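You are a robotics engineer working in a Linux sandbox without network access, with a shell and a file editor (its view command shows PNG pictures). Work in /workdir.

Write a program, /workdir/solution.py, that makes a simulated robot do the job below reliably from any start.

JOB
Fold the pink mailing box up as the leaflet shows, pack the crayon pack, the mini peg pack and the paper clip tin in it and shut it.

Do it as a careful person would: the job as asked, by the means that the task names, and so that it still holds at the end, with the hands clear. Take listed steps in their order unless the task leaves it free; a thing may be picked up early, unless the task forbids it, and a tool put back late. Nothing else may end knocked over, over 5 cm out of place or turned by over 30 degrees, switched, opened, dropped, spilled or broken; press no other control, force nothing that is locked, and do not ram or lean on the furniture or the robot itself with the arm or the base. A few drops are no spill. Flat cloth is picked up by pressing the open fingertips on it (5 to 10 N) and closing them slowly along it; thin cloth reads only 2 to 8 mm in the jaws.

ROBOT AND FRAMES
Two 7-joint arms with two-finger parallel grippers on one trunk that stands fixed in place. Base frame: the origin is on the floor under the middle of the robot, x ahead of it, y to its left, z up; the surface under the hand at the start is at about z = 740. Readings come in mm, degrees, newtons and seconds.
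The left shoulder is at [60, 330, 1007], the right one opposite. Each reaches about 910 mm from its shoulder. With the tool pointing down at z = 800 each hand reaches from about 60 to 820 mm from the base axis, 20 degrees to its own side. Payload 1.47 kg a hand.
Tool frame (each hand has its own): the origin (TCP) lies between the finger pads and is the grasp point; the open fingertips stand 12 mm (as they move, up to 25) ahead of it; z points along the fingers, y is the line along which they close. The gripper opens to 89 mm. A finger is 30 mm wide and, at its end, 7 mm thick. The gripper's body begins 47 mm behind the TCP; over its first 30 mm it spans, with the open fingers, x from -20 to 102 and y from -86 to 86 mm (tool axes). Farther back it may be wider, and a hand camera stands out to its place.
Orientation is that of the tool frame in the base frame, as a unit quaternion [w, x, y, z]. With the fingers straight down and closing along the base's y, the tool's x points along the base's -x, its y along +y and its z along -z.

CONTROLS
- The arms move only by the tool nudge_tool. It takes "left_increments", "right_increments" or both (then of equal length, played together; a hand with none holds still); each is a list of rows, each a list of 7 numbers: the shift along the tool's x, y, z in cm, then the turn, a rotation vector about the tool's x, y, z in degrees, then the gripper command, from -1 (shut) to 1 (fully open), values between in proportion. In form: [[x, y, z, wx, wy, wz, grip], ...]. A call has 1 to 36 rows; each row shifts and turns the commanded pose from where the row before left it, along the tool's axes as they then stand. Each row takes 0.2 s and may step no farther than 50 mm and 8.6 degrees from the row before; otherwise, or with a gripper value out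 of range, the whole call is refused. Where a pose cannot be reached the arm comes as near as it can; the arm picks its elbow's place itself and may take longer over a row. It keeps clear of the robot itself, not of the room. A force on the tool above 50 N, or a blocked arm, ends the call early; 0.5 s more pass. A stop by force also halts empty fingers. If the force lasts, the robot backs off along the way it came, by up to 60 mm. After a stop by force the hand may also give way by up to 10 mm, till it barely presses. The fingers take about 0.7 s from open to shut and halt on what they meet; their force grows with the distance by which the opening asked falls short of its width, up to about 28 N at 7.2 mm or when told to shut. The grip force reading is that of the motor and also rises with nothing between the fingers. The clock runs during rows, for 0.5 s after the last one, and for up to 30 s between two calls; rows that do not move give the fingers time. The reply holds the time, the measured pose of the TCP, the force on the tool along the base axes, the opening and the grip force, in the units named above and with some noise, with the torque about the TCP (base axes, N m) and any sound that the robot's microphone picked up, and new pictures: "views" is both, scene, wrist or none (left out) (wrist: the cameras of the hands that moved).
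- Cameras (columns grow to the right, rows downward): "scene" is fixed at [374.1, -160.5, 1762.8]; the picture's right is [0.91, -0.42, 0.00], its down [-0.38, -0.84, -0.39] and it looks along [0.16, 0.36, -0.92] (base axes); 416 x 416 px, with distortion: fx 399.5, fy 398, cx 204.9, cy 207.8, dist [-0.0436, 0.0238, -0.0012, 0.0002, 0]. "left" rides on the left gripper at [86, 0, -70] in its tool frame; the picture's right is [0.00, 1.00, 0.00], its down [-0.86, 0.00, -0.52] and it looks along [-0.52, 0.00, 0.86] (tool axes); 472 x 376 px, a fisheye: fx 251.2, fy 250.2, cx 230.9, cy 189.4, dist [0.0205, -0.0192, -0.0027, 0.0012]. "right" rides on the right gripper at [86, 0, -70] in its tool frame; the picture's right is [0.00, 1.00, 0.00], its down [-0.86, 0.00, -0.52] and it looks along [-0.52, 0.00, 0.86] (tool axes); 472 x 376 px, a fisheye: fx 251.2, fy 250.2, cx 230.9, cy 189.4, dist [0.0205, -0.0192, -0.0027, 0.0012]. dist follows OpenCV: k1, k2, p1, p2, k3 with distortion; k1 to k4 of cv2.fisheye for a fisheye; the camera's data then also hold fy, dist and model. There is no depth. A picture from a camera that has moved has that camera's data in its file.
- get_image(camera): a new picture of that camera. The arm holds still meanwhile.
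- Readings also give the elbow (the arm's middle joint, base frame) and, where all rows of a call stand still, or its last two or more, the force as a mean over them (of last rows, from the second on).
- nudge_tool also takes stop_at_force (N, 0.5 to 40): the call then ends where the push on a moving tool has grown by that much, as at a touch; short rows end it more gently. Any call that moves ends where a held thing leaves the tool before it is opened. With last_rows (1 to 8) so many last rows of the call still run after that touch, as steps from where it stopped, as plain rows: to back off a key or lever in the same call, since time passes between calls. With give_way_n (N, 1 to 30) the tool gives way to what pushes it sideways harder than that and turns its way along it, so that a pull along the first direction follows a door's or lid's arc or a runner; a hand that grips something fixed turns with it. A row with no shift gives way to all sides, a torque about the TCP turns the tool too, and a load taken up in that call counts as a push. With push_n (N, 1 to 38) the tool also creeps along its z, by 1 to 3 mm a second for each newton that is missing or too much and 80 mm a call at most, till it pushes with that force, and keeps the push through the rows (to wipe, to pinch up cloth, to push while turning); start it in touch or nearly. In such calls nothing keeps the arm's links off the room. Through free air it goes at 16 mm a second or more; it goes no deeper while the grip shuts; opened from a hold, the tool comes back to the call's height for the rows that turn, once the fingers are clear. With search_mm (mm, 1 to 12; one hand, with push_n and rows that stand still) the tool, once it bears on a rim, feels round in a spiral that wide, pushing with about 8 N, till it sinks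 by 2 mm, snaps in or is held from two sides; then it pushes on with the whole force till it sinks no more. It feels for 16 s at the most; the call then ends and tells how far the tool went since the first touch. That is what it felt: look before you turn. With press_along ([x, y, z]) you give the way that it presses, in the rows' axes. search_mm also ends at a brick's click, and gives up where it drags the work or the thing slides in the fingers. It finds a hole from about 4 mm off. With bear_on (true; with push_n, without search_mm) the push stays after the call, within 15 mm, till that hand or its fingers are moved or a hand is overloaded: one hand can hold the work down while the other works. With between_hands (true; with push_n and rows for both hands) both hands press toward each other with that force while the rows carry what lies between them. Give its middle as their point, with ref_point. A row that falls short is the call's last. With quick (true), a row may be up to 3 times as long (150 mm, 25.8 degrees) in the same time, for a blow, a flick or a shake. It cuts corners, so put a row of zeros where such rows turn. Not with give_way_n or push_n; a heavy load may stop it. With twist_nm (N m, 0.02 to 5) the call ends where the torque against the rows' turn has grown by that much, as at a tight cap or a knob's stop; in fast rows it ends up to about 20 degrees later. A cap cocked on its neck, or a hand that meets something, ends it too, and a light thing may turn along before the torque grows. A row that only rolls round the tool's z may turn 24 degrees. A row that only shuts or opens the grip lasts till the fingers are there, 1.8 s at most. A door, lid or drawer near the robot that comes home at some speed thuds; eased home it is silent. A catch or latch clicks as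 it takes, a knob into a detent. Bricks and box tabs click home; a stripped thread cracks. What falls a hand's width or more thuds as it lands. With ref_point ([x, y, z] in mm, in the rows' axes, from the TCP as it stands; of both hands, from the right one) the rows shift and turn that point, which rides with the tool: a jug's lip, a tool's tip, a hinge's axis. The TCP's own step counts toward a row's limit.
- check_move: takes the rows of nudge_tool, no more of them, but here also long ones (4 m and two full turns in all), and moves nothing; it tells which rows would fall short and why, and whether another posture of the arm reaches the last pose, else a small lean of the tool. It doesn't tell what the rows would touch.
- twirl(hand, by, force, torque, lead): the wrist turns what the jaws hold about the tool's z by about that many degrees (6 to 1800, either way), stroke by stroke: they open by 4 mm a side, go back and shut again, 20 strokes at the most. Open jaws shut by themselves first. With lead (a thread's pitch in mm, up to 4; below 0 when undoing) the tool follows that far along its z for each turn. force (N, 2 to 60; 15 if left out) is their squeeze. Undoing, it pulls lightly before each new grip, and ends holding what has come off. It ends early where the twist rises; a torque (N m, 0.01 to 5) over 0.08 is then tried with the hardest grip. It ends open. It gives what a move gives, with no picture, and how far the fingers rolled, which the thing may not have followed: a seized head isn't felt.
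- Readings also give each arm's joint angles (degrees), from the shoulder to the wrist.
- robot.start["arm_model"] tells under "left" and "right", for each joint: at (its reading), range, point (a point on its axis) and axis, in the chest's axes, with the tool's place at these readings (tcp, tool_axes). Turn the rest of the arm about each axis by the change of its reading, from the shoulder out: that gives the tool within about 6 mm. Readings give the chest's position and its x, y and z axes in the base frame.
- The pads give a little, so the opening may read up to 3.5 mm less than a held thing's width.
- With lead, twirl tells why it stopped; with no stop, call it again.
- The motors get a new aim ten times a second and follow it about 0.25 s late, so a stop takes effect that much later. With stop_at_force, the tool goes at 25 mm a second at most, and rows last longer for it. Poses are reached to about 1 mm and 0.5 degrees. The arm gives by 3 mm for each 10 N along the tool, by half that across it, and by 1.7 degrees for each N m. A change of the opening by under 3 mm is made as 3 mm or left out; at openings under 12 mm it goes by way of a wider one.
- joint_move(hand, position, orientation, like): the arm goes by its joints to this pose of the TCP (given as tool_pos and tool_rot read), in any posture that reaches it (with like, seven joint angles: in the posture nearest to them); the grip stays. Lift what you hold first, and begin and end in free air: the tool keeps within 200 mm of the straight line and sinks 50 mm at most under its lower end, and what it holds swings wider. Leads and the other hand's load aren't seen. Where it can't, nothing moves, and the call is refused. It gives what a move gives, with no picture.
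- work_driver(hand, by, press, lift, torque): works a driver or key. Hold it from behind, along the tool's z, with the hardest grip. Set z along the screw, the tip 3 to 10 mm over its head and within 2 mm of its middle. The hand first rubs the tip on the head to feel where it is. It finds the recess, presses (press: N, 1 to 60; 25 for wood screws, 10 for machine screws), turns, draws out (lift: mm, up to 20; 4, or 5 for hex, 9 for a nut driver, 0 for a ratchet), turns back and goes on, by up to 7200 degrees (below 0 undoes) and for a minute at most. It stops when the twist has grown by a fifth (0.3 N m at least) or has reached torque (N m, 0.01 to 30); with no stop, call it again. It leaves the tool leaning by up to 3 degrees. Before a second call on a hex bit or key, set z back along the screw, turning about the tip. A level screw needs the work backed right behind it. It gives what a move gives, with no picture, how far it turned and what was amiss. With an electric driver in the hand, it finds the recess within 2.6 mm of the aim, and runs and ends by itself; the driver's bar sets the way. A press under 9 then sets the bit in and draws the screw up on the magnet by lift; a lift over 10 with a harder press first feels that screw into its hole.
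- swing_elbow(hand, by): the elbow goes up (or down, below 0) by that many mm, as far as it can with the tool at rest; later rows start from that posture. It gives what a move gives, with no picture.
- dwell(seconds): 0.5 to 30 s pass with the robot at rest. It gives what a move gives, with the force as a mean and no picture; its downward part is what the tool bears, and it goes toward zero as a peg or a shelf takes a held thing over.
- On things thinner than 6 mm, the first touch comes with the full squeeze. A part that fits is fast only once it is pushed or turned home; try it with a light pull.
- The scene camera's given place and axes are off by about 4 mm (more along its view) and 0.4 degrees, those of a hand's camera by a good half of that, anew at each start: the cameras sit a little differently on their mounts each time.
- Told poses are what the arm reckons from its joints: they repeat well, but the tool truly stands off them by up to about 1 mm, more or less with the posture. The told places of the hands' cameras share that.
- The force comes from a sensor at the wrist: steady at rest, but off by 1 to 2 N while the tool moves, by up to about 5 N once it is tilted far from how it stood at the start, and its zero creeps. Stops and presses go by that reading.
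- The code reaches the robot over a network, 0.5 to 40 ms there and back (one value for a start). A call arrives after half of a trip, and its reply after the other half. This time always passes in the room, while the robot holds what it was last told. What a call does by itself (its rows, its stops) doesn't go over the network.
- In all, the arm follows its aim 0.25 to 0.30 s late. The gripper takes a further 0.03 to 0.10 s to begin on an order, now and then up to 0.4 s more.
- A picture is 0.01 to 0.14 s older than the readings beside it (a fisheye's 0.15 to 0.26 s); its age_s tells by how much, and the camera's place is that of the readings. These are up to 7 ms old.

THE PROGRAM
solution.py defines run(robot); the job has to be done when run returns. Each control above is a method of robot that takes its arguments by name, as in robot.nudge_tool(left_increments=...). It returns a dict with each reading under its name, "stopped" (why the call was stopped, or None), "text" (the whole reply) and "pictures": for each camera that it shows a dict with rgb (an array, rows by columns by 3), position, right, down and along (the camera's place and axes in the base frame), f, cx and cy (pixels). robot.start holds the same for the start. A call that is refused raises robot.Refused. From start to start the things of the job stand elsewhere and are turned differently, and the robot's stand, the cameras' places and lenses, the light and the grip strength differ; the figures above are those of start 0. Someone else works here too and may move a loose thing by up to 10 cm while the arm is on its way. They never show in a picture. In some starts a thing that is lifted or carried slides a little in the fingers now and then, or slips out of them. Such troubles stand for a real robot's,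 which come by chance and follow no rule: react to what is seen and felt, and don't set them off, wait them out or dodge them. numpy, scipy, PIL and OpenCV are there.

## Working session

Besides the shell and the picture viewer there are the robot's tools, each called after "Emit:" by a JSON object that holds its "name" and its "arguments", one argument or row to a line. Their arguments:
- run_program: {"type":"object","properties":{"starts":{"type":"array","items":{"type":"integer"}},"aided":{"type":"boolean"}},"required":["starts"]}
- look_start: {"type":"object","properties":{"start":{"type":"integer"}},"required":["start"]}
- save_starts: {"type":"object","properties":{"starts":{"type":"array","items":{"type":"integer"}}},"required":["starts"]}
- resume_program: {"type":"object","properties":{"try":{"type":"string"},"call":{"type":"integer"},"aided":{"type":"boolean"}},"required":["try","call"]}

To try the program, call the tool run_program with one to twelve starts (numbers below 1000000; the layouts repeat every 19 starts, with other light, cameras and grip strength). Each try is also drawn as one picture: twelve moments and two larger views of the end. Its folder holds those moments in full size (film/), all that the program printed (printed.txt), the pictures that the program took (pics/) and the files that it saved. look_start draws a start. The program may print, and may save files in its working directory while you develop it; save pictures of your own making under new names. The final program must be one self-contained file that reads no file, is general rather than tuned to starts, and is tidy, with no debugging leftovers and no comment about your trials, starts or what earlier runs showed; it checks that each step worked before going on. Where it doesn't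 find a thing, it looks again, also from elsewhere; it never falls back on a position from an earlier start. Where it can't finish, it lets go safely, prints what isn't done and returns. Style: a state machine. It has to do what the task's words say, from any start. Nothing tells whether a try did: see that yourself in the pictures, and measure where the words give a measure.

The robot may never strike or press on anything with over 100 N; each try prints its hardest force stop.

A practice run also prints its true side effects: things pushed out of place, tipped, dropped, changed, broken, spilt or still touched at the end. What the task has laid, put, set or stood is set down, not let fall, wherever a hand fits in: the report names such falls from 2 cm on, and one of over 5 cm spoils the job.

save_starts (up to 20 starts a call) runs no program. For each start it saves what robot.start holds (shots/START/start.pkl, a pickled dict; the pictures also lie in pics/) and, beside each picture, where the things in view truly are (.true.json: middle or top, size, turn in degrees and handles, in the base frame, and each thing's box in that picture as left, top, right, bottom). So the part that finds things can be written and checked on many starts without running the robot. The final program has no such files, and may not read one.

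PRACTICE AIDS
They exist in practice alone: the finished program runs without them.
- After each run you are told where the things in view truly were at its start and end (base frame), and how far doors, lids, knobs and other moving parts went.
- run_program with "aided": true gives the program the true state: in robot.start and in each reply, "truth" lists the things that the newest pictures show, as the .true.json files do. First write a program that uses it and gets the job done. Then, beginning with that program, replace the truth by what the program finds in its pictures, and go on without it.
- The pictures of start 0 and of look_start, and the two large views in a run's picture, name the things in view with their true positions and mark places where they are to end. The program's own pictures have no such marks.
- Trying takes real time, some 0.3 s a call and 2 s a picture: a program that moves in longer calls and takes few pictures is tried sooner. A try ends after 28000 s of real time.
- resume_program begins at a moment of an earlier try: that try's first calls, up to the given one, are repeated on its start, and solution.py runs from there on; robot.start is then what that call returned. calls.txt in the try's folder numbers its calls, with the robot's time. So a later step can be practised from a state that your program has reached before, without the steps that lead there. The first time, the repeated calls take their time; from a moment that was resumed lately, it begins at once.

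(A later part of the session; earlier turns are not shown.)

```bash
cd /workdir; sed -n 1,345p src/f_job.py
```

```text
# ------------------------------------------------------------------------------ hands at the box

VIEWS = ((450, 300, 1100), (400, 140, 940), (580, 200, 1100), (330, 400, 1050))
OWN_ROLL = {FRONT_HAND: 0, BACK_HAND: 180}
FLOOR_LOW, FLOOR_HIGH = vec(-53, -74), vec(48, 74)


class Worker:
    """What is known of the table, and the looks and moves that the steps of the job are made of."""

    def __init__(self, robot):
        self.arms = Arms(robot)
        self.box = self.leaflet = self.edge = self.carried = None
        self.angles, self.unsure, self.holds = {}, set(), {}
        self.things = [Thing('crayon pack', (92, 44), (82, 31), teal, 4),
                       Thing('mini peg pack', (62, 40), (55, 28.5), yellow, 51),
                       Thing('paper clip tin', (48, 48), (40, 40), purple, -47)]

    def relief(self, margin, without=None):
        points = [self.leaflet.world(LEAFLET_BOARD)]
        points += [thing.frame.world(thing.top + thing.floor * EZ) for thing in self.things if thing is not without]
        if without is not self.box:
            points.append(face_points(self.box, self.angles))
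        return Relief(np.vstack(points), margin)

    def unload(self, hand, by=30):
        """Ends a hold; the arm springs back before the fingers leave the card."""
        if self.holds.pop(hand, None):
            self.arms.arrive(hand, [(self.arms.aim[hand][0] + by * EZ, None)], step=10)

    def travel(self, hand, position, rot, width):
        """Takes the empty hand straight up, across above everything, and straight down to a pose."""
        self.unload(hand)
        start, relief = self.arms.aim[hand], self.relief(20)
        poses = glide(hand, start, (position, rot))
        top = max([TABLE + 100] + [p[2] + relief.lift(hand_corners(p, r, width)) + 20 for p, r in poses])
        way = [(vec(p[0], p[1], max(p[2], top)), r, width) for p, r in poses]
        self.arms.arrive(hand, [way[0][:2]] + way[1:] + [(position, rot)])

    def rest(self, hand):
        position = vec(430, 340 * SIDE[hand], TABLE + 220)
        self.travel(hand, position, downward(70 * SIDE[hand]), 89)

    def overview(self, view=VIEWS[0]):
        """A picture by each hand from high over its side of the table."""
        for hand in (FRONT_HAND, BACK_HAND):
            pose = vec(*view) * (1, SIDE[hand], 1), downward(90 * SIDE[hand])
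            if self.box:
                self.travel(hand, *pose, 89)
            self.arms.unwind(hand, *pose)
            self.arms.arrive(hand, [(None, None, 89)])
        return [self.arms.look(hand) for hand in OTHER]

    def spot_things(self, pictures, things):
        """Finds these things anywhere on the table; tells whether all were there."""
        found = [max((find_thing(picture, thing, (550, 0), 600) for picture in pictures), key=lambda f: f[1])
                 for thing in things]
        for thing, (frame, score) in zip(things, found):
            if score > 0.28:
                thing.frame, thing.floor = frame, CARD * self.over_bottom(frame)
        return all(score > 0.28 for _, score in found)

    def over_bottom(self, frame):
        return bool(self.box and (np.abs(self.box.local(frame.origin)[:2]) < (HALF_DEPTH, HALF_WIDTH)).all())

    def expect(self, angles):
        """Notes where these creases should come to rest; the next look finds out where they did."""
        self.angles.update(angles)
        self.unsure.update(angles)

    def measure(self, pictures, searches=(8, 4, 2), cameras=()):
        """Brings the box's place and its creases up to date."""
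        box, angles = self.box, dict(self.angles)
        if self.unsure:
            steady = set(PANELS).difference(*map(family, self.unsure))
            box = fit_box(pictures, box, angles, steady, searches=searches)[0]
        for name in [name for name in PANELS if name in self.unsure]:
            angles[name] = crease_angle(pictures, box, angles, name)
        box, angles, agreeing = fit_box(pictures, box, angles, PANELS, list(angles), cameras, searches)
        if agreeing < 30:
            raise Trouble('the box is not where it was')
        self.box, self.angles, self.unsure = box, angles, set()

    def locate(self, headings):
        """Looks over the whole table for the box and for the things that are not yet packed."""
        pictures, loose, found = [], [thing for thing in self.things if not thing.packed], False
        for view in VIEWS:
            pictures += self.overview(view)
            box = None if found else find_box(pictures, self.angles, self.box.angle + np.array(headings))
            if box:
                self.box, found = box, True
                self.measure(pictures, (14, 7, 3))
            if found and not self.spot_things(pictures, loose):
                self.travel(FRONT_HAND, *self.box.pose((-30, 0, 200), downward(0)), 89)
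                pictures.append(self.arms.look(FRONT_HAND))
            if found and self.spot_things(pictures, loose):
                return
        raise Trouble('the box or a thing to pack is not to be seen')

    def inspect(self, hand, x, z=150, searches=(8, 4, 2)):
        """Looks at the box from one of its ends."""
        self.travel(hand, *self.box.pose((x, 0, z), downward(OWN_ROLL[hand])), 89)
        self.measure([self.arms.look(each) for each in OTHER], searches)

    def need(self, name, least, most=180):
        if not least <= self.angles[name] <= most:
            raise Trouble('the %s stands at %.0f degrees' % (name, self.angles[name]))

    def touch_down(self, hand, position, above=7):
        """Lowers the hand gently on to what should lie at this height."""
        self.arms.move(hand, [(position + above * EZ, None)])
        if not self.arms.move(hand, [(position - 8 * EZ, None)], step=3, stop_at_force=3):
            raise Trouble('the %s hand meets nothing' % hand)

    def hold(self, hand, point, rot, force=30):
        """Bears down on the card with shut fingertips, and keeps doing so."""
        if self.holds.get(hand) != point:
            position, rot = pressing(self.box, point, rot)
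            self.travel(hand, position + 25 * EZ, rot, 0)
            self.touch_down(hand, position)
            self.arms.push(hand, [STILL] * 5, force, -EZ, bear_on=True)
            self.holds[hand] = point
            if self.arms.force(hand)[2] < force / 2:
                raise Trouble('the %s hand slips off the card' % hand)

    def scoop(self, fold, top=52, force=10):
        """Presses a finger against a flat panel's edge, lifts it by that, and slips under it."""
        arms, hand, reach = self.arms, fold.hand, fold.panel.reach
        position, rot, width = fold.beside(self.box)
        self.travel(hand, position + 25 * EZ, rot, width)
        self.touch_down(hand, position, 5)

        def ray(angle):
            return self.box.axes @ fold.panel.ray(angle)

        arms.push(hand, [(arms.aim[hand][0] - EZ, None)] + [STILL] * 6, 7, -ray(0))
        for first in np.arange(3) * top / 3:
            centre = arms.aim[hand][0] - reach * ray(first)
            arc = [(centre + reach * ray(angle), None) for angle in first + np.arange(1, 7) * top / 18]
            arms.push(hand, arc, force, -ray(first + top / 6))
        arms.arrive(hand, [(arms.aim[hand][0] + 20 * ray(top - 15), None)], step=10)
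        arms.move(hand, [fold.beyond(self.box, 25), fold.beyond(self.box, 6)], step=10, angle=6)

    def bend(self, fold, top, seconds):
        """Folds a panel to `top`, keeps it there for a while and lets it spring back gently."""
        arms, hand, now = self.arms, fold.hand, self.angles.get(fold.name, 0)
        self.expect({fold.name: SPRING * top})
        if now < 20:
            self.scoop(fold)
        else:
            self.travel(hand, *fold.beyond(self.box, max(now - 25, 6)))
        first, back = max(now - 25, 22), max(50, 0.45 * top)
        arms.move(hand, [fold.bending(self.box, angle) for angle in [first, *steps(first, top, 9)]], step=8)
        arms.wait(seconds)
        way = [fold.bending(self.box, angle) for angle in steps(top, back, 14)]
        arms.move(hand, way + [fold.bending(self.box, back, -12)], step=14)

    def bend_ear(self, end, sign, top):
        """Sweeps an ear in round its upright crease with the shut fingers."""
        hand = FRONT_HAND if end > 0 else BACK_HAND
        rot = downward(OWN_ROLL[hand], azimuth((end, sign)), 24)
        corners = np.array(list(product((-15, 15), (-6.2, 6.2), (0,)))) @ rot.T

        def pose(angle):
            ray, ahead = (vec(end * cos(a), -sign * sin(a), 0) for a in (angle, angle + 90))
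            crease = vec(end * EAR_HINGE, sign * (HALF_WIDTH + 3), np.interp(angle, (20, 70), (13, 22)))
            point = crease + np.interp(angle, (0, 90), (40, 38)) * ray - (CARD / 2 + (corners @ ahead).max()) * ahead
            return self.box.pose(point, rot, (0, 0, tip(0)))

        self.expect({ear(end, sign): SPRING * top})
        self.travel(hand, *pose(-25), 0)
        self.arms.move(hand, [pose(angle) for angle in steps(-25, top, 8)], step=10)
        self.arms.wait(5)
        self.arms.move(hand, [pose(angle) for angle in steps(top, 60, 12)], step=12)

    def close_look(self, hand, thing, height=None):
        """Finds a thing near where it is thought to be; gives how far off it was."""
        height = thing.floor + THING_HEIGHT if height is None else height
        frame, score = find_thing(self.arms.look(hand), thing, thing.frame.origin, 130, height)
        if score < 0.3:
            raise Trouble('the %s is not where it was' % thing.name)
        turned = 0 if thing.round else abs(wrap(frame.angle - thing.frame.angle, 180))
        miss = length(frame.origin - thing.frame.origin) + turned
        thing.frame = Frame(*frame.origin[:2], thing.frame.angle + wrap(frame.angle - thing.frame.angle, 180) * (turned > 0))
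        return miss

    def pick_up(self, thing, choose):
        """Looks at a thing from above, till it lies still there, and grips it."""
        for _ in range(4):
            grasp = choose()
            position, rot = grasp.pose(thing.frame, thing.floor)
            self.travel(grasp.hand, position + 75 * EZ, rot, grasp.opening)
            if self.close_look(grasp.hand, thing) < 12:
                break
        else:
            raise Trouble('the %s does not stay put' % thing.name)
        position, rot = grasp.pose(thing.frame, thing.floor)
        self.arms.arrive(grasp.hand, [(position + 60 * EZ, rot), (position + 25 * EZ, rot)])
        if self.arms.move(grasp.hand, [(position, rot)], step=5, stop_at_force=5):
            raise Trouble('the fingers land on the %s' % thing.name)
        self.carried = grasp
        if abs(self.arms.grip(grasp.hand, grasp.width - 10) - grasp.width + 1) > 4:
            raise Trouble('the %s is not in the fingers' % thing.name)
        return grasp

    def carry(self, grasp, goal, height):
        """Carries the thing to `height` over `goal`, on a way that keeps it low and over the table."""
        hand, thing, relief = grasp.hand, grasp.thing, self.relief(10, grasp.thing)
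        start, end = grasp.pose(thing.frame, 12), grasp.pose(goal, 12)
        bottom = (thing.frame.world(thing.top - (THING_HEIGHT - 12) * EZ) - start[0]) @ start[1]
        load = np.vstack([hand_corners(np.zeros(3), np.eye(3), grasp.width), bottom])
        options = []
        for via in [None] + [self.box.world((x, y, start[0][2] - TABLE)) for x in (-230, -130, 0) for y in (170, -170)]:
            poses = glide(hand, start, end, via, 15)
            lifts = np.array([max(relief.lift(load @ rot.T + position) + 8, 0) for position, rot in poses])
            lifts = np.max([np.r_[lifts[0], lifts[:-1]], lifts, np.r_[lifts[1:], lifts[-1]]], 0)
            way = [(position + lift * EZ, rot) for (position, rot), lift in zip(poses, lifts)]
            astray = sum(min(ease(hand, *pose), self.edge.local(pose[0])[0] - 50) < -5 for pose in way)
            options.append((np.mean(lifts + 20) * length(np.diff([p for p, _ in poses], axis=0)).sum() + 1e4 * astray, way))
        way = min(options, key=lambda option: option[0])[1]
        self.arms.arrive(hand, way + [grasp.pose(goal, height)], step=20, carrying=True)
        thing.frame = goal

    def set_down(self, grasp, goal, floor):
        """Sees how the thing sits in the fingers, lowers it on to `goal` and lets go."""
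        hand, thing = grasp.hand, grasp.thing
        self.close_look(hand, thing, self.arms.pose(hand)[0][2] - grasp.pose(goal, 0)[0][2] + THING_HEIGHT)
        aim = goal.moved(*(goal.origin - thing.frame.origin)[:2], goal.angle - thing.frame.angle)
        position, rot = grasp.pose(aim, floor)
        self.arms.arrive(hand, [(vec(*position[:2], self.arms.aim[hand][0][2]), rot), (position + 24 * EZ, rot)],
                         step=20, carrying=True)
        self.arms.move(hand, [(position - 6 * EZ, rot)], step=3, stop_at_force=3, carrying=True)
        self.release(grasp)
        thing.frame, thing.floor = goal, floor
        self.arms.arrive(hand, [(position + 80 * EZ, rot)], step=20)
        self.close_look(hand, thing)

    def release(self, grasp):
        self.arms.grip(grasp.hand, grasp.width + 12)
        self.carried = None

    def put_aside(self, thing, frames):
        """Moves a thing to a spot within easy reach that these frames of the blank leave free."""
        def choose():
            rolls = range(0, 360, 30) if thing.round else range(0, 360, 90 if thing.size[0] < 70 else 180)
            grasps = plan_grasps(thing, self.relief(5, thing), rolls, range(-36, 37, 6), thing.floor)
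            if not grasps:
                raise Trouble('there is no way to grip the %s' % thing.name)
            return grasps[0]

        grasp = self.pick_up(thing, choose)
        others = [other for other in self.things if other is not thing]
        spot = plan_parking(thing, grasp.hand, others, frames, self.leaflet, self.edge)
        goal = Frame(*spot[:2], thing.frame.angle)
        self.carry(grasp, goal, 25)
        self.set_down(grasp, goal, 0)

    def let_go(self):
        """Sets down what is carried, frees both hands and takes them up."""
        if self.carried:
            hand = self.carried.hand
            if self.arms.width(hand) > self.carried.width - 5:
                self.arms.shift(hand, (TABLE + 20 - self.arms.aim[hand][0][2]) * EZ, step=4, stop_at_force=3)
            self.release(self.carried)
        for hand in sorted(OTHER, key=lambda each: each in self.holds):
            if hand not in self.holds and 1.5 < self.arms.width(hand) < 25:
                self.arms.grip(hand, 36)
            self.arms.shift(hand, max(TABLE + 110 - self.arms.aim[hand][0][2], 0) * EZ, step=10)
        self.holds.clear()


# -------------------------------------------------------------------------------- state machine

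# The states that can be begun anew after a failure, in their order.
TASKS = {'survey': 'find the blank and the things', 'fold_first_side': 'fold the first side up',
         'drag_blank': 'bring the blank within reach', 'calibrate': 'measure the blank',
         'fold_sides': 'fold the second side up', 'fold_front_ears': 'fold the front ears in',
         'fold_back_ears': 'fold the back ears in', 'raise_front': 'raise the front wall',
         'roll_front': 'roll the front wall over and lock it', 'fold_wings': 'fold the wings and the flap',
         'raise_back': 'raise the back wall', 'pack': 'pack the things', 'lower_lid': 'shut the lid',
         'finish': 'take the hands away'}
TRIES = 5
# About where the creases spring back to when one of these tasks is broken off.
SPRUNG = {'roll_front': {'front wall': 52, 'wall top': 25, 'inner wall': 65},
          'lower_lid': {'back wall': 60, 'lid': 45, 'flap': 52}}


class Job(Worker):
    """Each state is a method: it does one step, checks it, and names the state that follows."""

    task = 'survey'

    def survey(self):
        pictures = self.overview(VIEWS[0])
        for view in VIEWS[1:]:
            pictures += self.overview(view)
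            high = [picture for picture in pictures if picture.eye[2] > 1100]
            (leaflet, seen), (edge, sharp), box = find_leaflet(high), find_table_edge(high), find_box(pictures, {})
            if box and seen > 0.05 and sharp > 0.2 and self.spot_things(pictures, self.things):
                self.box, self.leaflet, self.edge = box, leaflet, edge
                self.measure(pictures, searches=(14, 7, 3))
                return 'fold_first_side'
        raise Trouble('the blank, the leaflet or a thing to pack is not to be seen')

    def work_place(self):
        """Where the box is folded: with room for the fingers toward the table's edge and the leaflet."""
        nearest = max(self.edge.world((0, y, 0))[0] for y in (-250, 250)) + 160
        farthest = self.leaflet.world(LEAFLET_FOOTPRINT)[:, 0].min() - 185
        return Frame(max(min(460, farthest), nearest), -40, WORK_ANGLE)

    def fold_first_side(self):
        if max(self.angles.get(side(sign), 0) for sign in (1, -1)) > 65:
            return 'drag_blank'
        fold, (point, rot) = plan_first_side(self.box, self.relief(10, self.box), self.edge)
        holder = OTHER[fold.hand]
        self.travel(holder, *pressing(self.box, vec(*point) + 110 * EZ, rot), 89)
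        self.measure([self.arms.look(hand) for hand in OTHER], searches=(12, 6, 3))
        self.hold(holder, point, rot)
        view = fold.hinge + 70 * fold.panel.out + 140 * EZ, downward(lean_and_roll(fold.steep)[1])
        self.travel(fold.hand, *self.box.pose(*view), 89)
        self.measure([self.arms.look(hand) for hand in OTHER])
        self.bend(fold, SIDE_BEND, 6)
        self.travel(fold.hand, *self.box.pose(*view), 89)
        self.measure([self.arms.look(hand) for hand in OTHER])
        self.need(fold.name, 65)
        self.rest(fold.hand)
        return 'drag_blank'

    def drag_blank(self):
        arms, goal = self.arms, self.work_place()
        self.locate(range(-30, 31, 3))
        sign = max((1, -1), key=lambda s: self.angles.get(side(s), 0))
        there = length(self.box.origin - goal.origin) < 12 and abs(wrap(self.box.angle - goal.angle)) < 5
        hand, roll, frames, count = plan_drag(self.box, goal, sign, self.leaflet, self.things, self.edge)
        for thing in self.things:
            gaps = [blank_distance(frame.local(thing.frame.world(thing.top))).min() for frame in frames]
            if gaps[-1] < 22 or (not there and min(gaps) < min(10, gaps[0] - 1)):
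                self.put_aside(thing, frames)
                return 'drag_blank'
        if there:
            return 'calibrate'

        def pinch(frame, y=HALF_WIDTH, z=PINCH_HEIGHT):
            return frame.pose((0, sign * y, z), downward(roll), (0, 0, tip(0)))
```

```bash
cd /workdir; sed -n 345,680p src/f_job.py
```

```text
        self.travel(hand, *pinch(self.box, 30, 130), 89)
        self.measure([arms.look(each) for each in OTHER])
        self.travel(hand, *pinch(self.box, HALF_WIDTH + 8), 50)
        arms.move(hand, [(*pinch(self.box), 0)])
        if not 1 < arms.grip(hand, 0) < 7:
            raise Trouble('the side is not between the fingers')
        arms.arrive(hand, [pinch(frame) for frame in frames[1:count]], step=18, angle=5)
        arms.grip(hand, 44)
        self.box = frames[count - 1]
        return 'drag_blank'

    def calibrate(self):
        """Learns how the cameras sit on the hands, from views of the blank with the wrists turned."""
        pictures = []
        for hand, x in ((FRONT_HAND, 50), (BACK_HAND, -150)):
            for shift, roll, z in ((0, OWN_ROLL[hand], 110), (-50, 90, 130), (0, 90 + (OWN_ROLL[hand] - 90) / 2, 240)):
                self.travel(hand, *self.box.pose((x, shift, z), downward(roll)), 89)
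                pictures.append(self.arms.look(hand))
            self.rest(hand)
        self.measure(pictures, cameras=list(self.arms.cameras.values()))
        return 'fold_sides'

    def fold_sides(self):
        for sign in (1, -1):
            if self.angles.get(side(sign), 0) < 72:
                self.hold(BACK_HAND, (-35, -25 * sign, CARD), downward(180, 180, 18))
                self.inspect(FRONT_HAND, 130)
                self.bend(Fold(FRONT_HAND, side(sign), 30, 0), SIDE_BEND, 6)
                self.inspect(FRONT_HAND, 130)
                self.need(side(sign), 70)
        return 'fold_front_ears'

    def fold_ears(self, end):
        hand = FRONT_HAND if end > 0 else BACK_HAND
        self.rest(hand)
        self.hold(OTHER[hand], (-34 * end, 0, CARD), downward(OWN_ROLL[OTHER[hand]], 90 + 90 * end, 20))
        self.inspect(hand, 130 * end)
        for sign in (1, -1):
            if self.angles.get(ear(end, sign), 0) < 72:
                self.bend_ear(end, sign, 150)
                self.inspect(hand, 130 * end)
                self.need(ear(end, sign), 70)

    def fold_front_ears(self):
        self.fold_ears(1)
        return 'fold_back_ears'

    def fold_back_ears(self):
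        self.fold_ears(-1)
        return 'raise_front'

    def hold_from_behind(self):
        if BACK_HAND not in self.holds:
            self.rest(FRONT_HAND)
        self.hold(BACK_HAND, (-34, 0, CARD), downward(180, 180, 25))
        self.inspect(FRONT_HAND, 130)

    def raise_front(self):
        """Stands the sides upright, then lifts the front wall by the inner wall's edge."""
        arms, hand = self.arms, FRONT_HAND
        self.hold_from_behind()
        for sign in (1, -1):
            outside, upright, off = (self.box.pose((0, sign * y, 36), downward(0), (0, 0, tip(0))) for y in (120, 98, 110))
            self.travel(hand, *outside, 0)
            arms.move(hand, [upright, STILL, off], step=6)
            self.angles[side(sign)] = 86
        self.inspect(hand, 130)
        fold, wall = Fold(hand, 'inner wall', 0, 90), PANELS['front wall']
        self.expect({'front wall': 46})
        self.scoop(fold, 58, 13)

        def lifting(front, inner):
            ray = wall.ray(front + inner)
            edge = wall.hinge + 60 * wall.ray(front) + 50.5 * ray + CARD / 2 * wall.ray(front + inner - 90)
            return fold.at(self.box, edge + 16 * (fold.slanted[:, 2] if front + inner < 66 else -ray))

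        way = [lifting(0, 30), lifting(8, 38), lifting(16, 45)] + [lifting(a, 50) for a in steps(16, 88, 9)]
        arms.move(hand, way, step=8)
        arms.wait(3)
        away = [fold.at(self.box, vec(135, 0, z)) for z in (100, 125)]
        arms.move(hand, [lifting(angle, 50) for angle in (70, 55, 40)] + away, step=12)
        self.angles.update({'wall top': 3, 'inner wall': 20})
        self.inspect(hand, 150, 190)
        self.need('front wall', 30)
        return 'roll_front'

    def press_back_ears(self):
        """Draws both sides upright by their back ears; that lowers the front ears out of the way."""
        poses = [(*self.box.pose((-65, 0, z), downward(180, 180, 10), (0, 0, tip(width))), width)
                 for z, width in [(85, 89), *zip(np.linspace(66, 41, 10), np.linspace(89, 62, 10))]]
        self.unload(BACK_HAND)
        self.arms.move(BACK_HAND, [self.box.pose((-40, 0, 85), downward(180, 180, 25), (0, 0, tip(0))), *poses[:2]])
        self.arms.move(BACK_HAND, poses[2:] + [STILL] * 2)

    def roll_front(self):
        """Rolls the inner wall over the ears and pinches the double wall."""
        arms, hand, wall = self.arms, FRONT_HAND, PANELS['front wall']

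        def straddling(point, lean, width):
            rot = downward(90, 0, lean)
            return *self.box.pose((point[0], 28, point[2]), rot, fingertip(rot, width, -EX)), width

        def rolling(angle, off=0):
            """A fingertip gives way to a push on its back, so the hand leans to take the card on its pad."""
            hinge = vec(np.interp(angle, (120, 200), (65, 62)), 0, np.interp(angle, (120, 200), (62, 59)))
            point = hinge + np.interp(angle, (120, 200), (41, 38)) * wall.ray(angle) + CARD / 2 * wall.ray(angle - 90)
            lean, outer = np.interp(angle, (130, 190, 240), (50, 22, 0)), np.interp(angle, (180, 200), (76, 70.5))
            return straddling(point + off * EX, lean, max(13, (outer - point[0]) / cos(lean)))

        if BACK_HAND not in self.holds:
            self.hold_from_behind()
        if self.angles['inner wall'] < 45:
            way = [straddling(wall.hinge + 97 * wall.ray(angle), 50, 50) for angle in range(38, 91, 13)]
            way += [rolling(angle) for angle in (125, 135, 145)]
        else:
            way = [rolling(155, 55)]
        self.travel(hand, *way[0])
        arms.move(hand, way + [rolling(angle) for angle in range(155, 186, 10)], step=8)
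        self.press_back_ears()
        for angle in range(200, 271, 10):
            arms.move(hand, [rolling(angle)] * 2, step=4)
            for _ in range(6):
                if arms.force(hand)[2] > 22:
                    arms.wait(1)
        if arms.width(hand) > 24:
            raise Trouble('the inner wall does not go down')
        arms.move(hand, [self.box.pose((EAR_HINGE, 28, 20), downward(90, 90, 20), (0, 0, tip(0)))], angle=5)
        arms.grip(hand, 8)
        return 'lock_front'

    def lock_front(self):
        """Presses on the top of the pinched wall till its tabs click into the bottom."""
        arms, hand = self.arms, BACK_HAND
        top, rot = self.box.pose((63, -42, 62), downward(180, -150, 22), (0, 0, tip(0)))
        arms.shift(hand, 45 * EZ, step=10)
        arms.arrive(hand, [(*self.box.pose((-40, -20, 85), downward(180, 180, 25), (0, 0, tip(0))), 0), STILL, STILL,
                           (top + 12 * EZ, rot)])
        arms.move(hand, [(top - 10 * EZ, rot)], step=3, stop_at_force=3)
        arms.shift(FRONT_HAND, -3 * EZ)
        clicks = 0
        for force in (8, 14, 20, 26, 32, 38):
            if clicks < 2:
                arms.push(hand, [STILL] * 4, force, -EZ, bear_on=True)
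                clicks += arms.reply['text'].count('click')
        arms.move(hand, [(top + 35 * EZ, rot)], step=10)
        arms.arrive(hand, [(self.box.world((-50, -40, 135)), rot)])
        arms.grip(FRONT_HAND, 40)
        self.angles.update({'wall top': 80, 'inner wall': 100})
        self.expect({'front wall': 90})
        self.rest(hand)
        self.inspect(FRONT_HAND, 130)
        self.need('front wall', 82)
        return 'fold_wings'

    def fold_wings(self):
        self.hold(FRONT_HAND, (-145, 0, CARD), downward(0, 0, 18))
        self.inspect(BACK_HAND, -290)
        for sign in (1, -1):
            if self.angles.get(wing(sign), 0) < 82:
                self.bend(Fold(BACK_HAND, wing(sign), -203, 180), 152, 6)
                self.inspect(BACK_HAND, -290)
                self.need(wing(sign), 78)
        self.bend(Fold(BACK_HAND, 'flap', 0, 90), 92, 0.5)
        self.inspect(BACK_HAND, -290)
        self.need('flap', 30)
        return 'raise_back'

    def hold_front_wall(self):
        self.hold(FRONT_HAND, (54, 0, RIM - 1.5), downward(90, 0, 55), 18)
        self.measure([self.arms.look(hand) for hand in OTHER])

    def raise_back(self):
        """Lifts the lid by its flap till the back wall stands, so that its crease stays open."""
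        arms, hand, wall = self.arms, BACK_HAND, PANELS['back wall']
        self.hold_front_wall()
        self.inspect(hand, -290)

        def pose(angle):
            rot = downward(90, 0, np.interp(angle, (0, 88), (-30, 42)))
            return self.box.pose(wall.hinge + (WALL + LID) * wall.ray(angle), rot, (0, 0, 47))

        position, rot = pose(0)
        self.travel(hand, position - 35 * rot[:, 2], rot, 26)
        arms.move(hand, [(position, rot)])
        if not 1 < arms.grip(hand, 0) < 7:
            raise Trouble('the flap is not between the fingers')
        self.expect({'back wall': 45})
        arms.move(hand, [pose(angle) for angle in steps(0, 88, 8)], step=20)
        arms.wait(2)
        arms.move(hand, [pose(angle) for angle in steps(88, 50, 10)], step=20)
        arms.grip(hand, 40)
        arms.shift(hand, -50 * arms.aim[hand][1][:, 2])
        self.rest(hand)
        self.inspect(FRONT_HAND, 90)
        self.need('back wall', 30)
        return 'pack'

    def pack(self):
        """Sets the things side by side in the box; the widest grip, on the crayon pack, comes first."""
        thing = next((thing for thing in self.things if not thing.packed), None)
        if thing is None:
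            return 'lower_lid'

        def berth(grasp):
            roll = OWN_ROLL[FRONT_HAND] if grasp.roll % 180 == 0 and not thing.round else 90
            return Frame(*self.box.world((-3, thing.berth, 0))[:2], self.box.angle + roll - grasp.roll)

        def grasps():
            rolls = range(0, 360, 30) if thing.round else (0, 180) if thing.size[0] > 70 else (90, 270)
            return plan_grasps(thing, self.relief(5, thing), rolls, [0], thing.floor)

        if not grasps():
            self.put_aside(thing, [self.box])
            return 'pack'
        self.rest(OTHER[grasps()[0].hand])
        grasp = self.pick_up(thing, lambda: grasps()[0])
        self.carry(grasp, berth(grasp), RIM + 12)
        self.set_down(grasp, berth(grasp), CARD)
        spots = self.box.local(thing.frame.world(thing.top))[:, :2]
        thing.packed = bool((spots > FLOOR_LOW).all() and (spots < FLOOR_HIGH).all())
        if not thing.packed:
            raise Trouble('the %s does not lie well in the box' % thing.name)
        return 'pack'

    def over_lid(self, gape):
        """The back hand's pose with one finger behind the back wall and the other on the lid."""
        x = -70 + 70 * cos(40)
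        z = 55 + CARD / 2 / cos(gape) + (x + HALF_DEPTH) * np.tan(np.radians(gape))
        return self.box.pose((x, 0, z), downward(90, 180, 40), (0, 35, tip(70)))

    def lower_lid(self):
        """Stands the back wall up and brings the lid down till it gapes a little."""
        arms, wall, slanted = self.arms, PANELS['back wall'], downward(90, 180, 40)
        self.rest(BACK_HAND)
        self.inspect(FRONT_HAND, 110)
        self.hold_front_wall()

        def pushing(point, width):
            return *self.box.pose(point, slanted, (0, width / 2 + 6.2, tip(width))), width

        def raising(angle):
            edge = wall.hinge + (WALL + LID) * wall.ray(angle) + CARD / 2 * wall.ray(angle - 90)
            return pushing(edge + 20 * (slanted[:, 2] if angle < 50 else -wall.ray(angle)), 0)

        def lowering(angle, radius, width):
            return pushing(LID_HINGE + radius * wall.ray(90 + angle) + CARD / 2 * wall.ray(angle), width)

        first = min(self.angles['back wall'], 50) - 15
        self.travel(BACK_HAND, *pushing(wall.hinge + 200 * wall.ray(first), 0))
        arms.move(BACK_HAND, [raising(angle) for angle in [first, *steps(first, 90, 10)]], step=20)
        arms.move(BACK_HAND, [lowering(*stage) for stage in (
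            (8, 95, 0), (16, 85, 0), (22, 75, 20), (28, 70, 45), (34, 66, 70), (40, 66, 70), (46, 64, 70),
            (52, 62, 70), (58, 60, 70))], step=10)
        self.angles.update({'back wall': 90, 'lid': 58})
        if length(arms.force(BACK_HAND)) > 12:
            raise Trouble('the wings do not go into the box')
        return 'tuck_flap'

    def tuck_flap(self):
        """Bends the flap in over the front wall while the other hand lowers the lid."""
        arms, gape = self.arms, 26
        crease = LID_HINGE + LID * vec(cos(gape), 0, sin(gape))

        def tucking(angle, off=0):
            edge = crease + FLAP * vec(cos(angle), 0, -sin(angle)) + CARD / 2 * vec(sin(angle), 0, cos(angle))
            return self.box.pose((edge[0] + off, 0, max(59, edge[2] - 9)), downward(0), (-15, 0, tip(40)))

        self.unload(FRONT_HAND, 24)
        arms.shift(FRONT_HAND, self.box.axes @ vec(70, 0, 10))
        arms.move(BACK_HAND, [self.over_lid(30), self.over_lid(gape)], step=6)
        self.inspect(FRONT_HAND, 135, searches=(12, 6, 3))
        arms.move(FRONT_HAND, [(*tucking(10, 40), 40)])
        for depth in (53, 49, 45):
            arms.move(BACK_HAND, [self.over_lid(gape)], step=3)
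            tucked = np.degrees(np.arccos((depth - CARD / 2 - crease[0]) / FLAP))
            if depth == 53:
                arms.move(FRONT_HAND, [tucking(10, 12), tucking(10)], step=20)
                arms.move(FRONT_HAND, [tucking(angle) for angle in steps(10, tucked - 8, 8)], step=5)
            arms.move(FRONT_HAND, [tucking(tucked), STILL], step=5)
            arms.move(BACK_HAND, [self.over_lid(angle) for angle in (22, 18, 14)] + [STILL], step=3)
            if arms.force(BACK_HAND)[2] < 9:
                arms.shift(FRONT_HAND, self.box.axes @ vec(40, 0, 3), step=10)
                return 'press_lid'
        raise Trouble('the flap does not go in behind the front wall')

    def press_lid(self):
        arms = self.arms
        arms.move(BACK_HAND, [self.over_lid(gape) for gape in (8, 3)], step=3)
        arms.shift(BACK_HAND, -6 * EZ, step=2, stop_at_force=15)
        arms.wait(8)
        arms.shift(BACK_HAND, self.box.axes @ vec(-2, 0, 12), step=2)
        arms.shift(BACK_HAND, self.box.axes @ vec(-20, 0, 70), step=10)
        self.angles.update({'back wall': 88, 'flap': 88})
        self.expect({'lid': 90})
        self.rest(BACK_HAND)
        self.inspect(FRONT_HAND, 130, searches=(12, 6, 3))
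        self.need('lid', 85)
        return 'finish'

    def finish(self):
        for hand in OTHER:
            self.rest(hand)
        print('The box is folded, packed and shut.')

    def recover(self):
        """Frees the hands, looks where everything is now, and goes back to the step that failed."""
        self.let_go()
        if self.task in SPRUNG:
            self.angles.update(SPRUNG[self.task])
            self.unsure = set(SPRUNG[self.task]) - {'wall top', 'inner wall'}
        if self.task == 'survey':
            self.box = None
        else:
            self.locate(range(-180, 180, 3) if self.task in ('fold_first_side', 'drag_blank') else range(-45, 46, 3))
        return self.task


def run(robot):
    job, state, failures = Job(robot), 'survey', Counter()
    while state:
        job.task = state if state in TASKS else job.task
        try:
            state = getattr(job, state)()
        except (Trouble, robot.Refused) as trouble:
            print('Could not %s: %s.' % (TASKS[job.task], trouble))
            failures[job.task] += 1
            state = 'recover' if failures[job.task] < TRIES else None
    if failures[job.task] >= TRIES:
        with suppress(Trouble, robot.Refused):
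            job.let_go()
        print('Not done: %s.' % ', '.join(list(TASKS.values())[list(TASKS).index(job.task):]))
```

```bash
cd /workdir; cat src/z_debug.py; cat dev/vt.py dev/v1.py; ls dev runs
```

```text
# ======== development harness (not part of the final program)
import pickle, time, traceback
np.set_printoptions(precision=1, suppress=True, linewidth=200)
TN = {'right side': side(1), 'left side': side(-1), 'right front ear': ear(1, 1), 'left front ear': ear(1, -1), 'right back ear': ear(-1, 1),
      'left back ear': ear(-1, -1), 'right lid wing': wing(1), 'left lid wing': wing(-1), 'lid flap': 'flap', 'lid': 'lid', 'back wall': 'back wall',
      'front wall': 'front wall', 'wall top': 'wall top', 'inner wall': 'inner wall'}
def ab(n): return ''.join(w[0] for w in n.split()).upper() + (n[-2] if n[-1] == '1' else '')
class Dev:
    truth = {}; fresh = set(); calls = 0; dumps = 0; job = None; log = None; clock = 0; state = ''
def say(*a, loud=False):
    line = ' '.join(str(x) for x in (Dev.calls, *a))
    open('log.txt', 'a').write(line + '\n')
    if loud: print(line)
class Spy:
    def __init__(s, r):
        s.r = r; s.start = r.start; s.Refused = r.Refused; s.note(r.start)
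    def note(s, rep):
        Dev.clock = rep.get('clock', Dev.clock)
        if rep.get('truth'):
            Dev.fresh = set()
            for t in rep['truth']:
                n = t['name'].replace('pink mailing box ', ''); Dev.truth[n] = t; Dev.fresh.add(n)
        for l in rep['text'].split('\n'):
            if 'heard' in l: say('   ', l[:80])
        if rep.get('stopped') and 'as was asked' not in rep['stopped']: say('    STOP', rep['stopped'][:110], loud='left the tool' not in rep['stopped'])
        return rep
    def __getattr__(s, n):
        def f(**kw):
            Dev.calls += 1
            return s.note(getattr(s.r, n)(**kw))
        return f
def true_box():
    T = Dev.truth; t = T['pink mailing box']; c = vec(*t['centre'][:2]); th = t['yaw'] - 90
    ref = {'right side': (0, 86.5), 'left side': (0, -86.5), 'back wall': (-66.5, 0), 'front wall': (66.5, 0)}
    if abs(T.get('back wall', {}).get('now', 9)) < 1.5:
        ref['lid'] = (-120, 0)
        if abs(T.get('lid', {}).get('now', 9)) < 1.5: ref['lid flap'] = (-242, 0)
    P = [(ref[n], T[n]['pivot'][:2]) for n in ref if n in Dev.fresh] + [((0, 0), c)]
    if len(P) >= 3:
        A = np.array([p[0] for p in P], float); Q = np.array([p[1] for p in P], float); a = A - A.mean(0); q = Q - Q.mean(0)
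        th = np.degrees(np.arctan2((a[:, 0] * q[:, 1] - a[:, 1] * q[:, 0]).sum(), (a * q).sum()))
        c = Q.mean(0) - turn(th * EZ)[:2, :2] @ A.mean(0)
    return Frame(*c, th), {TN[n]: T[n]['now'] for n in TN if n in T}
def tangles(): return ' '.join('%s=%.0f' % (ab(n), a) for n, a in true_box()[1].items() if abs(a) > 1.5)
def pack_pic(p):
    return dict(data={k: (np.asarray(v) if k == 'rgb' else v) for k, v in p.data.items()}, hands=p.hands, mount=p.camera.mount.copy(), white=p.camera.white, cam=id(p.camera))
_pi = Picture.__init__
def _pinit(s, data, camera, hands):
    _pi(s, data, camera, hands); s.hands = hands
Picture.__init__ = _pinit
_measure = Worker.measure
def measure(s, pictures, *a, **kw):
    changed = set(s.unsure)
    before = (*s.box.origin[:2], s.box.angle), dict(s.angles); pics = [pack_pic(p) for p in pictures]; err = None
    try: _measure(s, pictures, *a, **kw)
    except Trouble as e: err = e
    Dev.dumps += 1
    if 'pink mailing box' in Dev.truth:
        tb, ta = true_box()
        if DUMP: pickle.dump(dict(pics=pics, before=before, changed=changed, args=(a, {k: v for k, v in kw.items() if k != 'cameras'}), state=Dev.state, box=(*tb.origin[:2], tb.angle), angles=ta), open('m%02d.pkl' % Dev.dumps, 'wb'))
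        e = np.r_[tb.local(s.box.origin)[:2], wrap(s.box.angle - tb.angle)]
        bad = ['%s %.0f/%.0f' % (ab(n), s.angles.get(n, 0), v) for n, v in ta.items() if abs(s.angles.get(n, 0) - v) > 4 or n in changed]
        say(' m%02d' % Dev.dumps, 'err', e, 'moved', Frame(*before[0]).local(tb.origin)[:2], '%.1f' % wrap(tb.angle - before[0][2]), *bad, err or '')
        if CHEAT:
            s.box = tb; s.unsure = set(); s.angles = {n: v for n, v in ta.items() if abs(v) > 3 or n in s.angles}; return
    else:
        if DUMP: pickle.dump(dict(pics=pics, before=before, changed=changed, args=(a, {k: v for k, v in kw.items() if k != 'cameras'}), state=Dev.state, box=(*s.box.origin[:2], s.box.angle), angles=dict(s.angles)), open('m%02d.pkl' % Dev.dumps, 'wb'))
        say(' m%02d' % Dev.dumps, s.box.origin[:2], '%.1f' % s.box.angle, *['%s=%.0f' % (ab(n), v) for n, v in s.angles.items()], err or '')
    if err: raise err
Worker.measure = measure
_cl = Worker.close_look
def close_look(s, hand, thing, *a, **kw):
    r = _cl(s, hand, thing, *a, **kw)
    if thing.name in Dev.fresh:
        t = Dev.truth[thing.name]
        say('  look', thing.name[:6], 'miss %.0f' % r, 'err', thing.frame.origin[:2] - t['centre'][:2], 0 if thing.round else round(wrap(thing.frame.angle - t['yaw'], 180)), 'in box', s.box.local(vec(*t['centre'])), 'tilt', t['tilt'])
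    return r
Worker.close_look = close_look
_move = Arms.move
def move(s, hand, way, step=48, angle=8.4, **kw):
    tr = s.divide(hand, way, step, angle); o = OTHER[hand]; B = (*s.pose(o), s.width(o))
    near = [x for x in tr[::3] + tr[-1:] if length(x[0] - B[0]) < 200]
    if near and GAPS:
        g = min(hand_gap(x, B) for x in near)
        if g < 8: say('    GAP', hand, round(g))
    r = _move(s, hand, way, step, angle, **kw)
    off = length(s.pose(hand)[0] - tr[-1][0])
    if VERBOSE or (off > 6 and not r and 'push_n' not in kw and (length(s.force(hand)) > 8 or reach_left(hand, *tr[-1][:2]) < 30)) or (length(s.force(hand)) > 20 and 'push_n' not in kw):
        b = Dev.job.box or Frame(0, 0, 0)
        say('    ', hand[0], b.local(s.pose(hand)[0]), 'off %.0f' % off, 'F', s.force(hand) @ b.axes, 'w', s.width(hand), tangles() if VERBOSE and 'pink mailing box' in Dev.truth else '')
        if off > 6 and not r and "push_n" not in kw and length(s.force(hand)) < 8 and reach_left(hand, *tr[-1][:2]) < 30: say('       ', [int(x) for x in s.reply[hand + '_joint angles']], 'reach %.0f' % reach_left(hand, *tr[-1][:2]), s.reply['text'].split('clock')[0][:260].replace('\n', ' '))
    return r
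Arms.move = move
def save_state(job):
    d = dict(box=job.box and (*job.box.origin[:2], job.box.angle), leaflet=job.leaflet and (*job.leaflet.origin[:2], job.leaflet.angle), edge=job.edge and (*job.edge.origin[:2], job.edge.angle),
             angles=job.angles, holds=job.holds, things=[(t.frame and (*t.frame.origin[:2], t.frame.angle), t.floor) for t in job.things], packed=[t.packed for t in job.things], task=job.task, unsure=sorted(job.unsure),
             cams={h: (c.mount.tolist(), None if c.white is None else c.white.tolist()) for h, c in job.arms.cameras.items()},
             widths={h: job.arms.aim[h][2] for h in OTHER}, state=Dev.state, calls=Dev.calls, truth=Dev.truth)
    pickle.dump(d, open('s%03d.pkl' % Dev.calls, 'wb'))
def load_state(job, d):
    job.box, job.leaflet, job.edge = (Frame(*d[k]) if d[k] else None for k in ('box', 'leaflet', 'edge')); job.angles = d['angles']; job.holds = d['holds']
    for t, (f, fl) in zip(job.things, d['things']): t.frame, t.floor = f and Frame(*f), fl
    for t, p in zip(job.things, d.get('packed', ())): t.packed = p
    job.task = d.get('task', d['state']); job.unsure = set(d.get('unsure', ()))
    for h, (m, w) in d['cams'].items():
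        job.arms.cameras[h].mount = np.array(m); job.arms.cameras[h].white = w and np.array(w, np.float32); job.arms.aim[h] = (*job.arms.aim[h][:2], d['widths'][h])
    Dev.calls = d['calls']; Dev.truth = {**d['truth'], **Dev.truth}
class Halt(Exception): pass
def wrap_state(name):
    f = getattr(Job, name)
    def g(s):
        if RESUME and Dev.job is None:
            Dev.job = s; load_state(s, RESUME); return RESUME['state']
        Dev.job = s; Dev.state = name
        if name == STOP_AT: raise Halt
        if DUMP: save_state(s)
        say('==', name, 't=%d' % Dev.clock, tangles() if 'pink mailing box' in Dev.truth else '')
        try: return f(s)
        except Trouble as e:
            say('TROUBLE', name, e)
            if HALT_ON_TROUBLE: raise Halt
            raise
    setattr(Job, name, g)
for _n in STATES: wrap_state(_n)
_run = run
def run(robot):
    try: _run(Spy(robot))
    except Halt: pass
    say('END', Dev.state, 't=%d' % Dev.clock, tangles() if 'pink mailing box' in Dev.truth else '', loud=True)
import glob,json,time,pickle,sys,os
for f in ('a_head','b_model','c_vision','d_arms','e_plan','f_job'): exec(open('/workdir/src/%s.py'%f).read())
np.set_printoptions(precision=1,suppress=True,linewidth=200)
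def loadd(f):
    p=json.load(open(f[:-4]+'.json')); p['rgb']=cv2.cvtColor(cv2.imread(f),cv2.COLOR_BGR2RGB); return p
def save(n,im): cv2.imwrite('/workdir/v/'+n+'.png',cv2.cvtColor(im,cv2.COLOR_RGB2BGR))
def tile(ims,n):
    H=max(i.shape[0] for i in ims); Wd=max(i.shape[1] for i in ims)
    ims=[np.pad(i,((0,H-i.shape[0]),(0,Wd-i.shape[1]),(0,0))) for i in ims]
    while len(ims)%n: ims.append(ims[0]*0)
    return np.vstack([np.hstack(ims[r:r+n]) for r in range(0,len(ims),n)])
def mkpic(f,cam,w=89):
    d=loadd(f); r,dn,al=(np.array(d[k]) for k in ('right','down','along'))
    z=-0.5195*dn+0.8545*al; z/=length(z); x=np.cross(r,z); R=np.array([x,r,z]).T
    return Picture(d,cam,[(np.array(d['position'])-R@vec(86,0,-70),R,w)])
def truth_frame(T):
    t=T['pink mailing box']; c=vec(*t['centre'][:2])
    ref={'right side':(0,86.5),'left side':(0,-86.5),'back wall':(-66.5,0),'front wall':(66.5,0),'lid':(-120,0),'lid flap':(-242,0),'wall top':(120,0),'inner wall':(126.5,0)}
    P=[(ref[n],T[n]['pivot'][:2]) for n in ref if n in T]+[((0,0),c)]
    A=np.array([p[0] for p in P],float); Q=np.array([p[1] for p in P],float); a=A-A.mean(0); q=Q-Q.mean(0)
    th=np.degrees(np.arctan2((a[:,0]*q[:,1]-a[:,1]*q[:,0]).sum(),(a*q).sum()))
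    c=Q.mean(0)-turn(th*EZ)[:2,:2]@A.mean(0); return Frame(*c,th)
def err(f,t): return np.r_[t.local(f.origin)[:2],wrap(f.angle-t.angle)]
def dots(im,px,col,k=1):
    for p in px: cv2.circle(im,(int((p[0]+.5)*k),int((p[1]+.5)*k)),1,col,-1)
def loadm(f):
    d=pickle.load(open(f,'rb')); cams={}; pics=[]
    for p in d['pics']:
        if p['cam'] not in cams:
            c=cams[p['cam']]=Camera(); c.white=p['white']; c.mount=p['mount'].copy()
        pics.append(Picture(p['data'],cams[p['cam']],p['hands']))
    d['pictures']=pics; d['true']=Frame(*d['box']); return d
def ab(n): return ''.join(w[0] for w in n.split()).upper() + (n[-2] if n[-1] == '1' else '')
def overlay(pic,frame,angles,search=4,k=2):
    im=cv2.resize(np.asarray(pic.data['rgb']),None,fx=k,fy=k,interpolation=cv2.INTER_CUBIC)
    pl=place_panels(frame,angles)
    o,f,px,n=card_edges(pic,pl,list(PANELS)); dots(im,px,(0,255,0),k)
    o,f,px,n=match_edges(pic,pl,list(PANELS),search); dots(im,px,(0,120,255),k)
    return im
exec(open('/workdir/dev/vt.py').read())
ims=[]
for f in sys.argv[1:]:
    d=loadm('/workdir/runs/'+f+'.pkl')
    for p in d['pictures']:
        if length(p.eye-d['true'].origin)<400: ims.append(overlay(p,d['true'],d['angles'])[:600,150:800])
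    print(f,[p.camera.mount for p in d['pictures']])
save('a',tile(ims,2))
dev:
cam.py
clear.py
e10.py
e11.py
e12.py
e13.py
e14.py
e15.py
e16.py
e17.py
e7.py
e8.py
e9.py
fold2.py
kin.py
lay.py
lib0.py
lib1.py
lib2.py
lid.py
mk.sh
old
pt.py
t.py
util.py
v1.py
v2.py
v3.py
vt.py
vt1.py
vt2.py
vt3.py
x1.py
x2.py
x3.py

runs:
002_start1
003_start11
004_start11
005_start11
006_start11
007_start11
008_start11
009_start11
010_start11
011_start11
012_start11
013_start11
014_start11
015_start11
016_start11
017_start11
018_start11
019_start11
020_start11
021_start11
022_start11
023_start11
024_start11
025_start11
026_start11
027_start11
028_start11
029_start11
030_start11
031_start11
032_start11
033_start11
034_start11
035_start11
036_start19
036_start25
036_start29
036_start40
036_start50
036_start71
037_start1
037_start11
038_start1
039_start1
040_start1
041_start1
042_start1
043_start1
044_start1
045_start2
045_start3
045_start4
045_start5
045_start6
045_start7
046_start2
047_start2
048_start2
```

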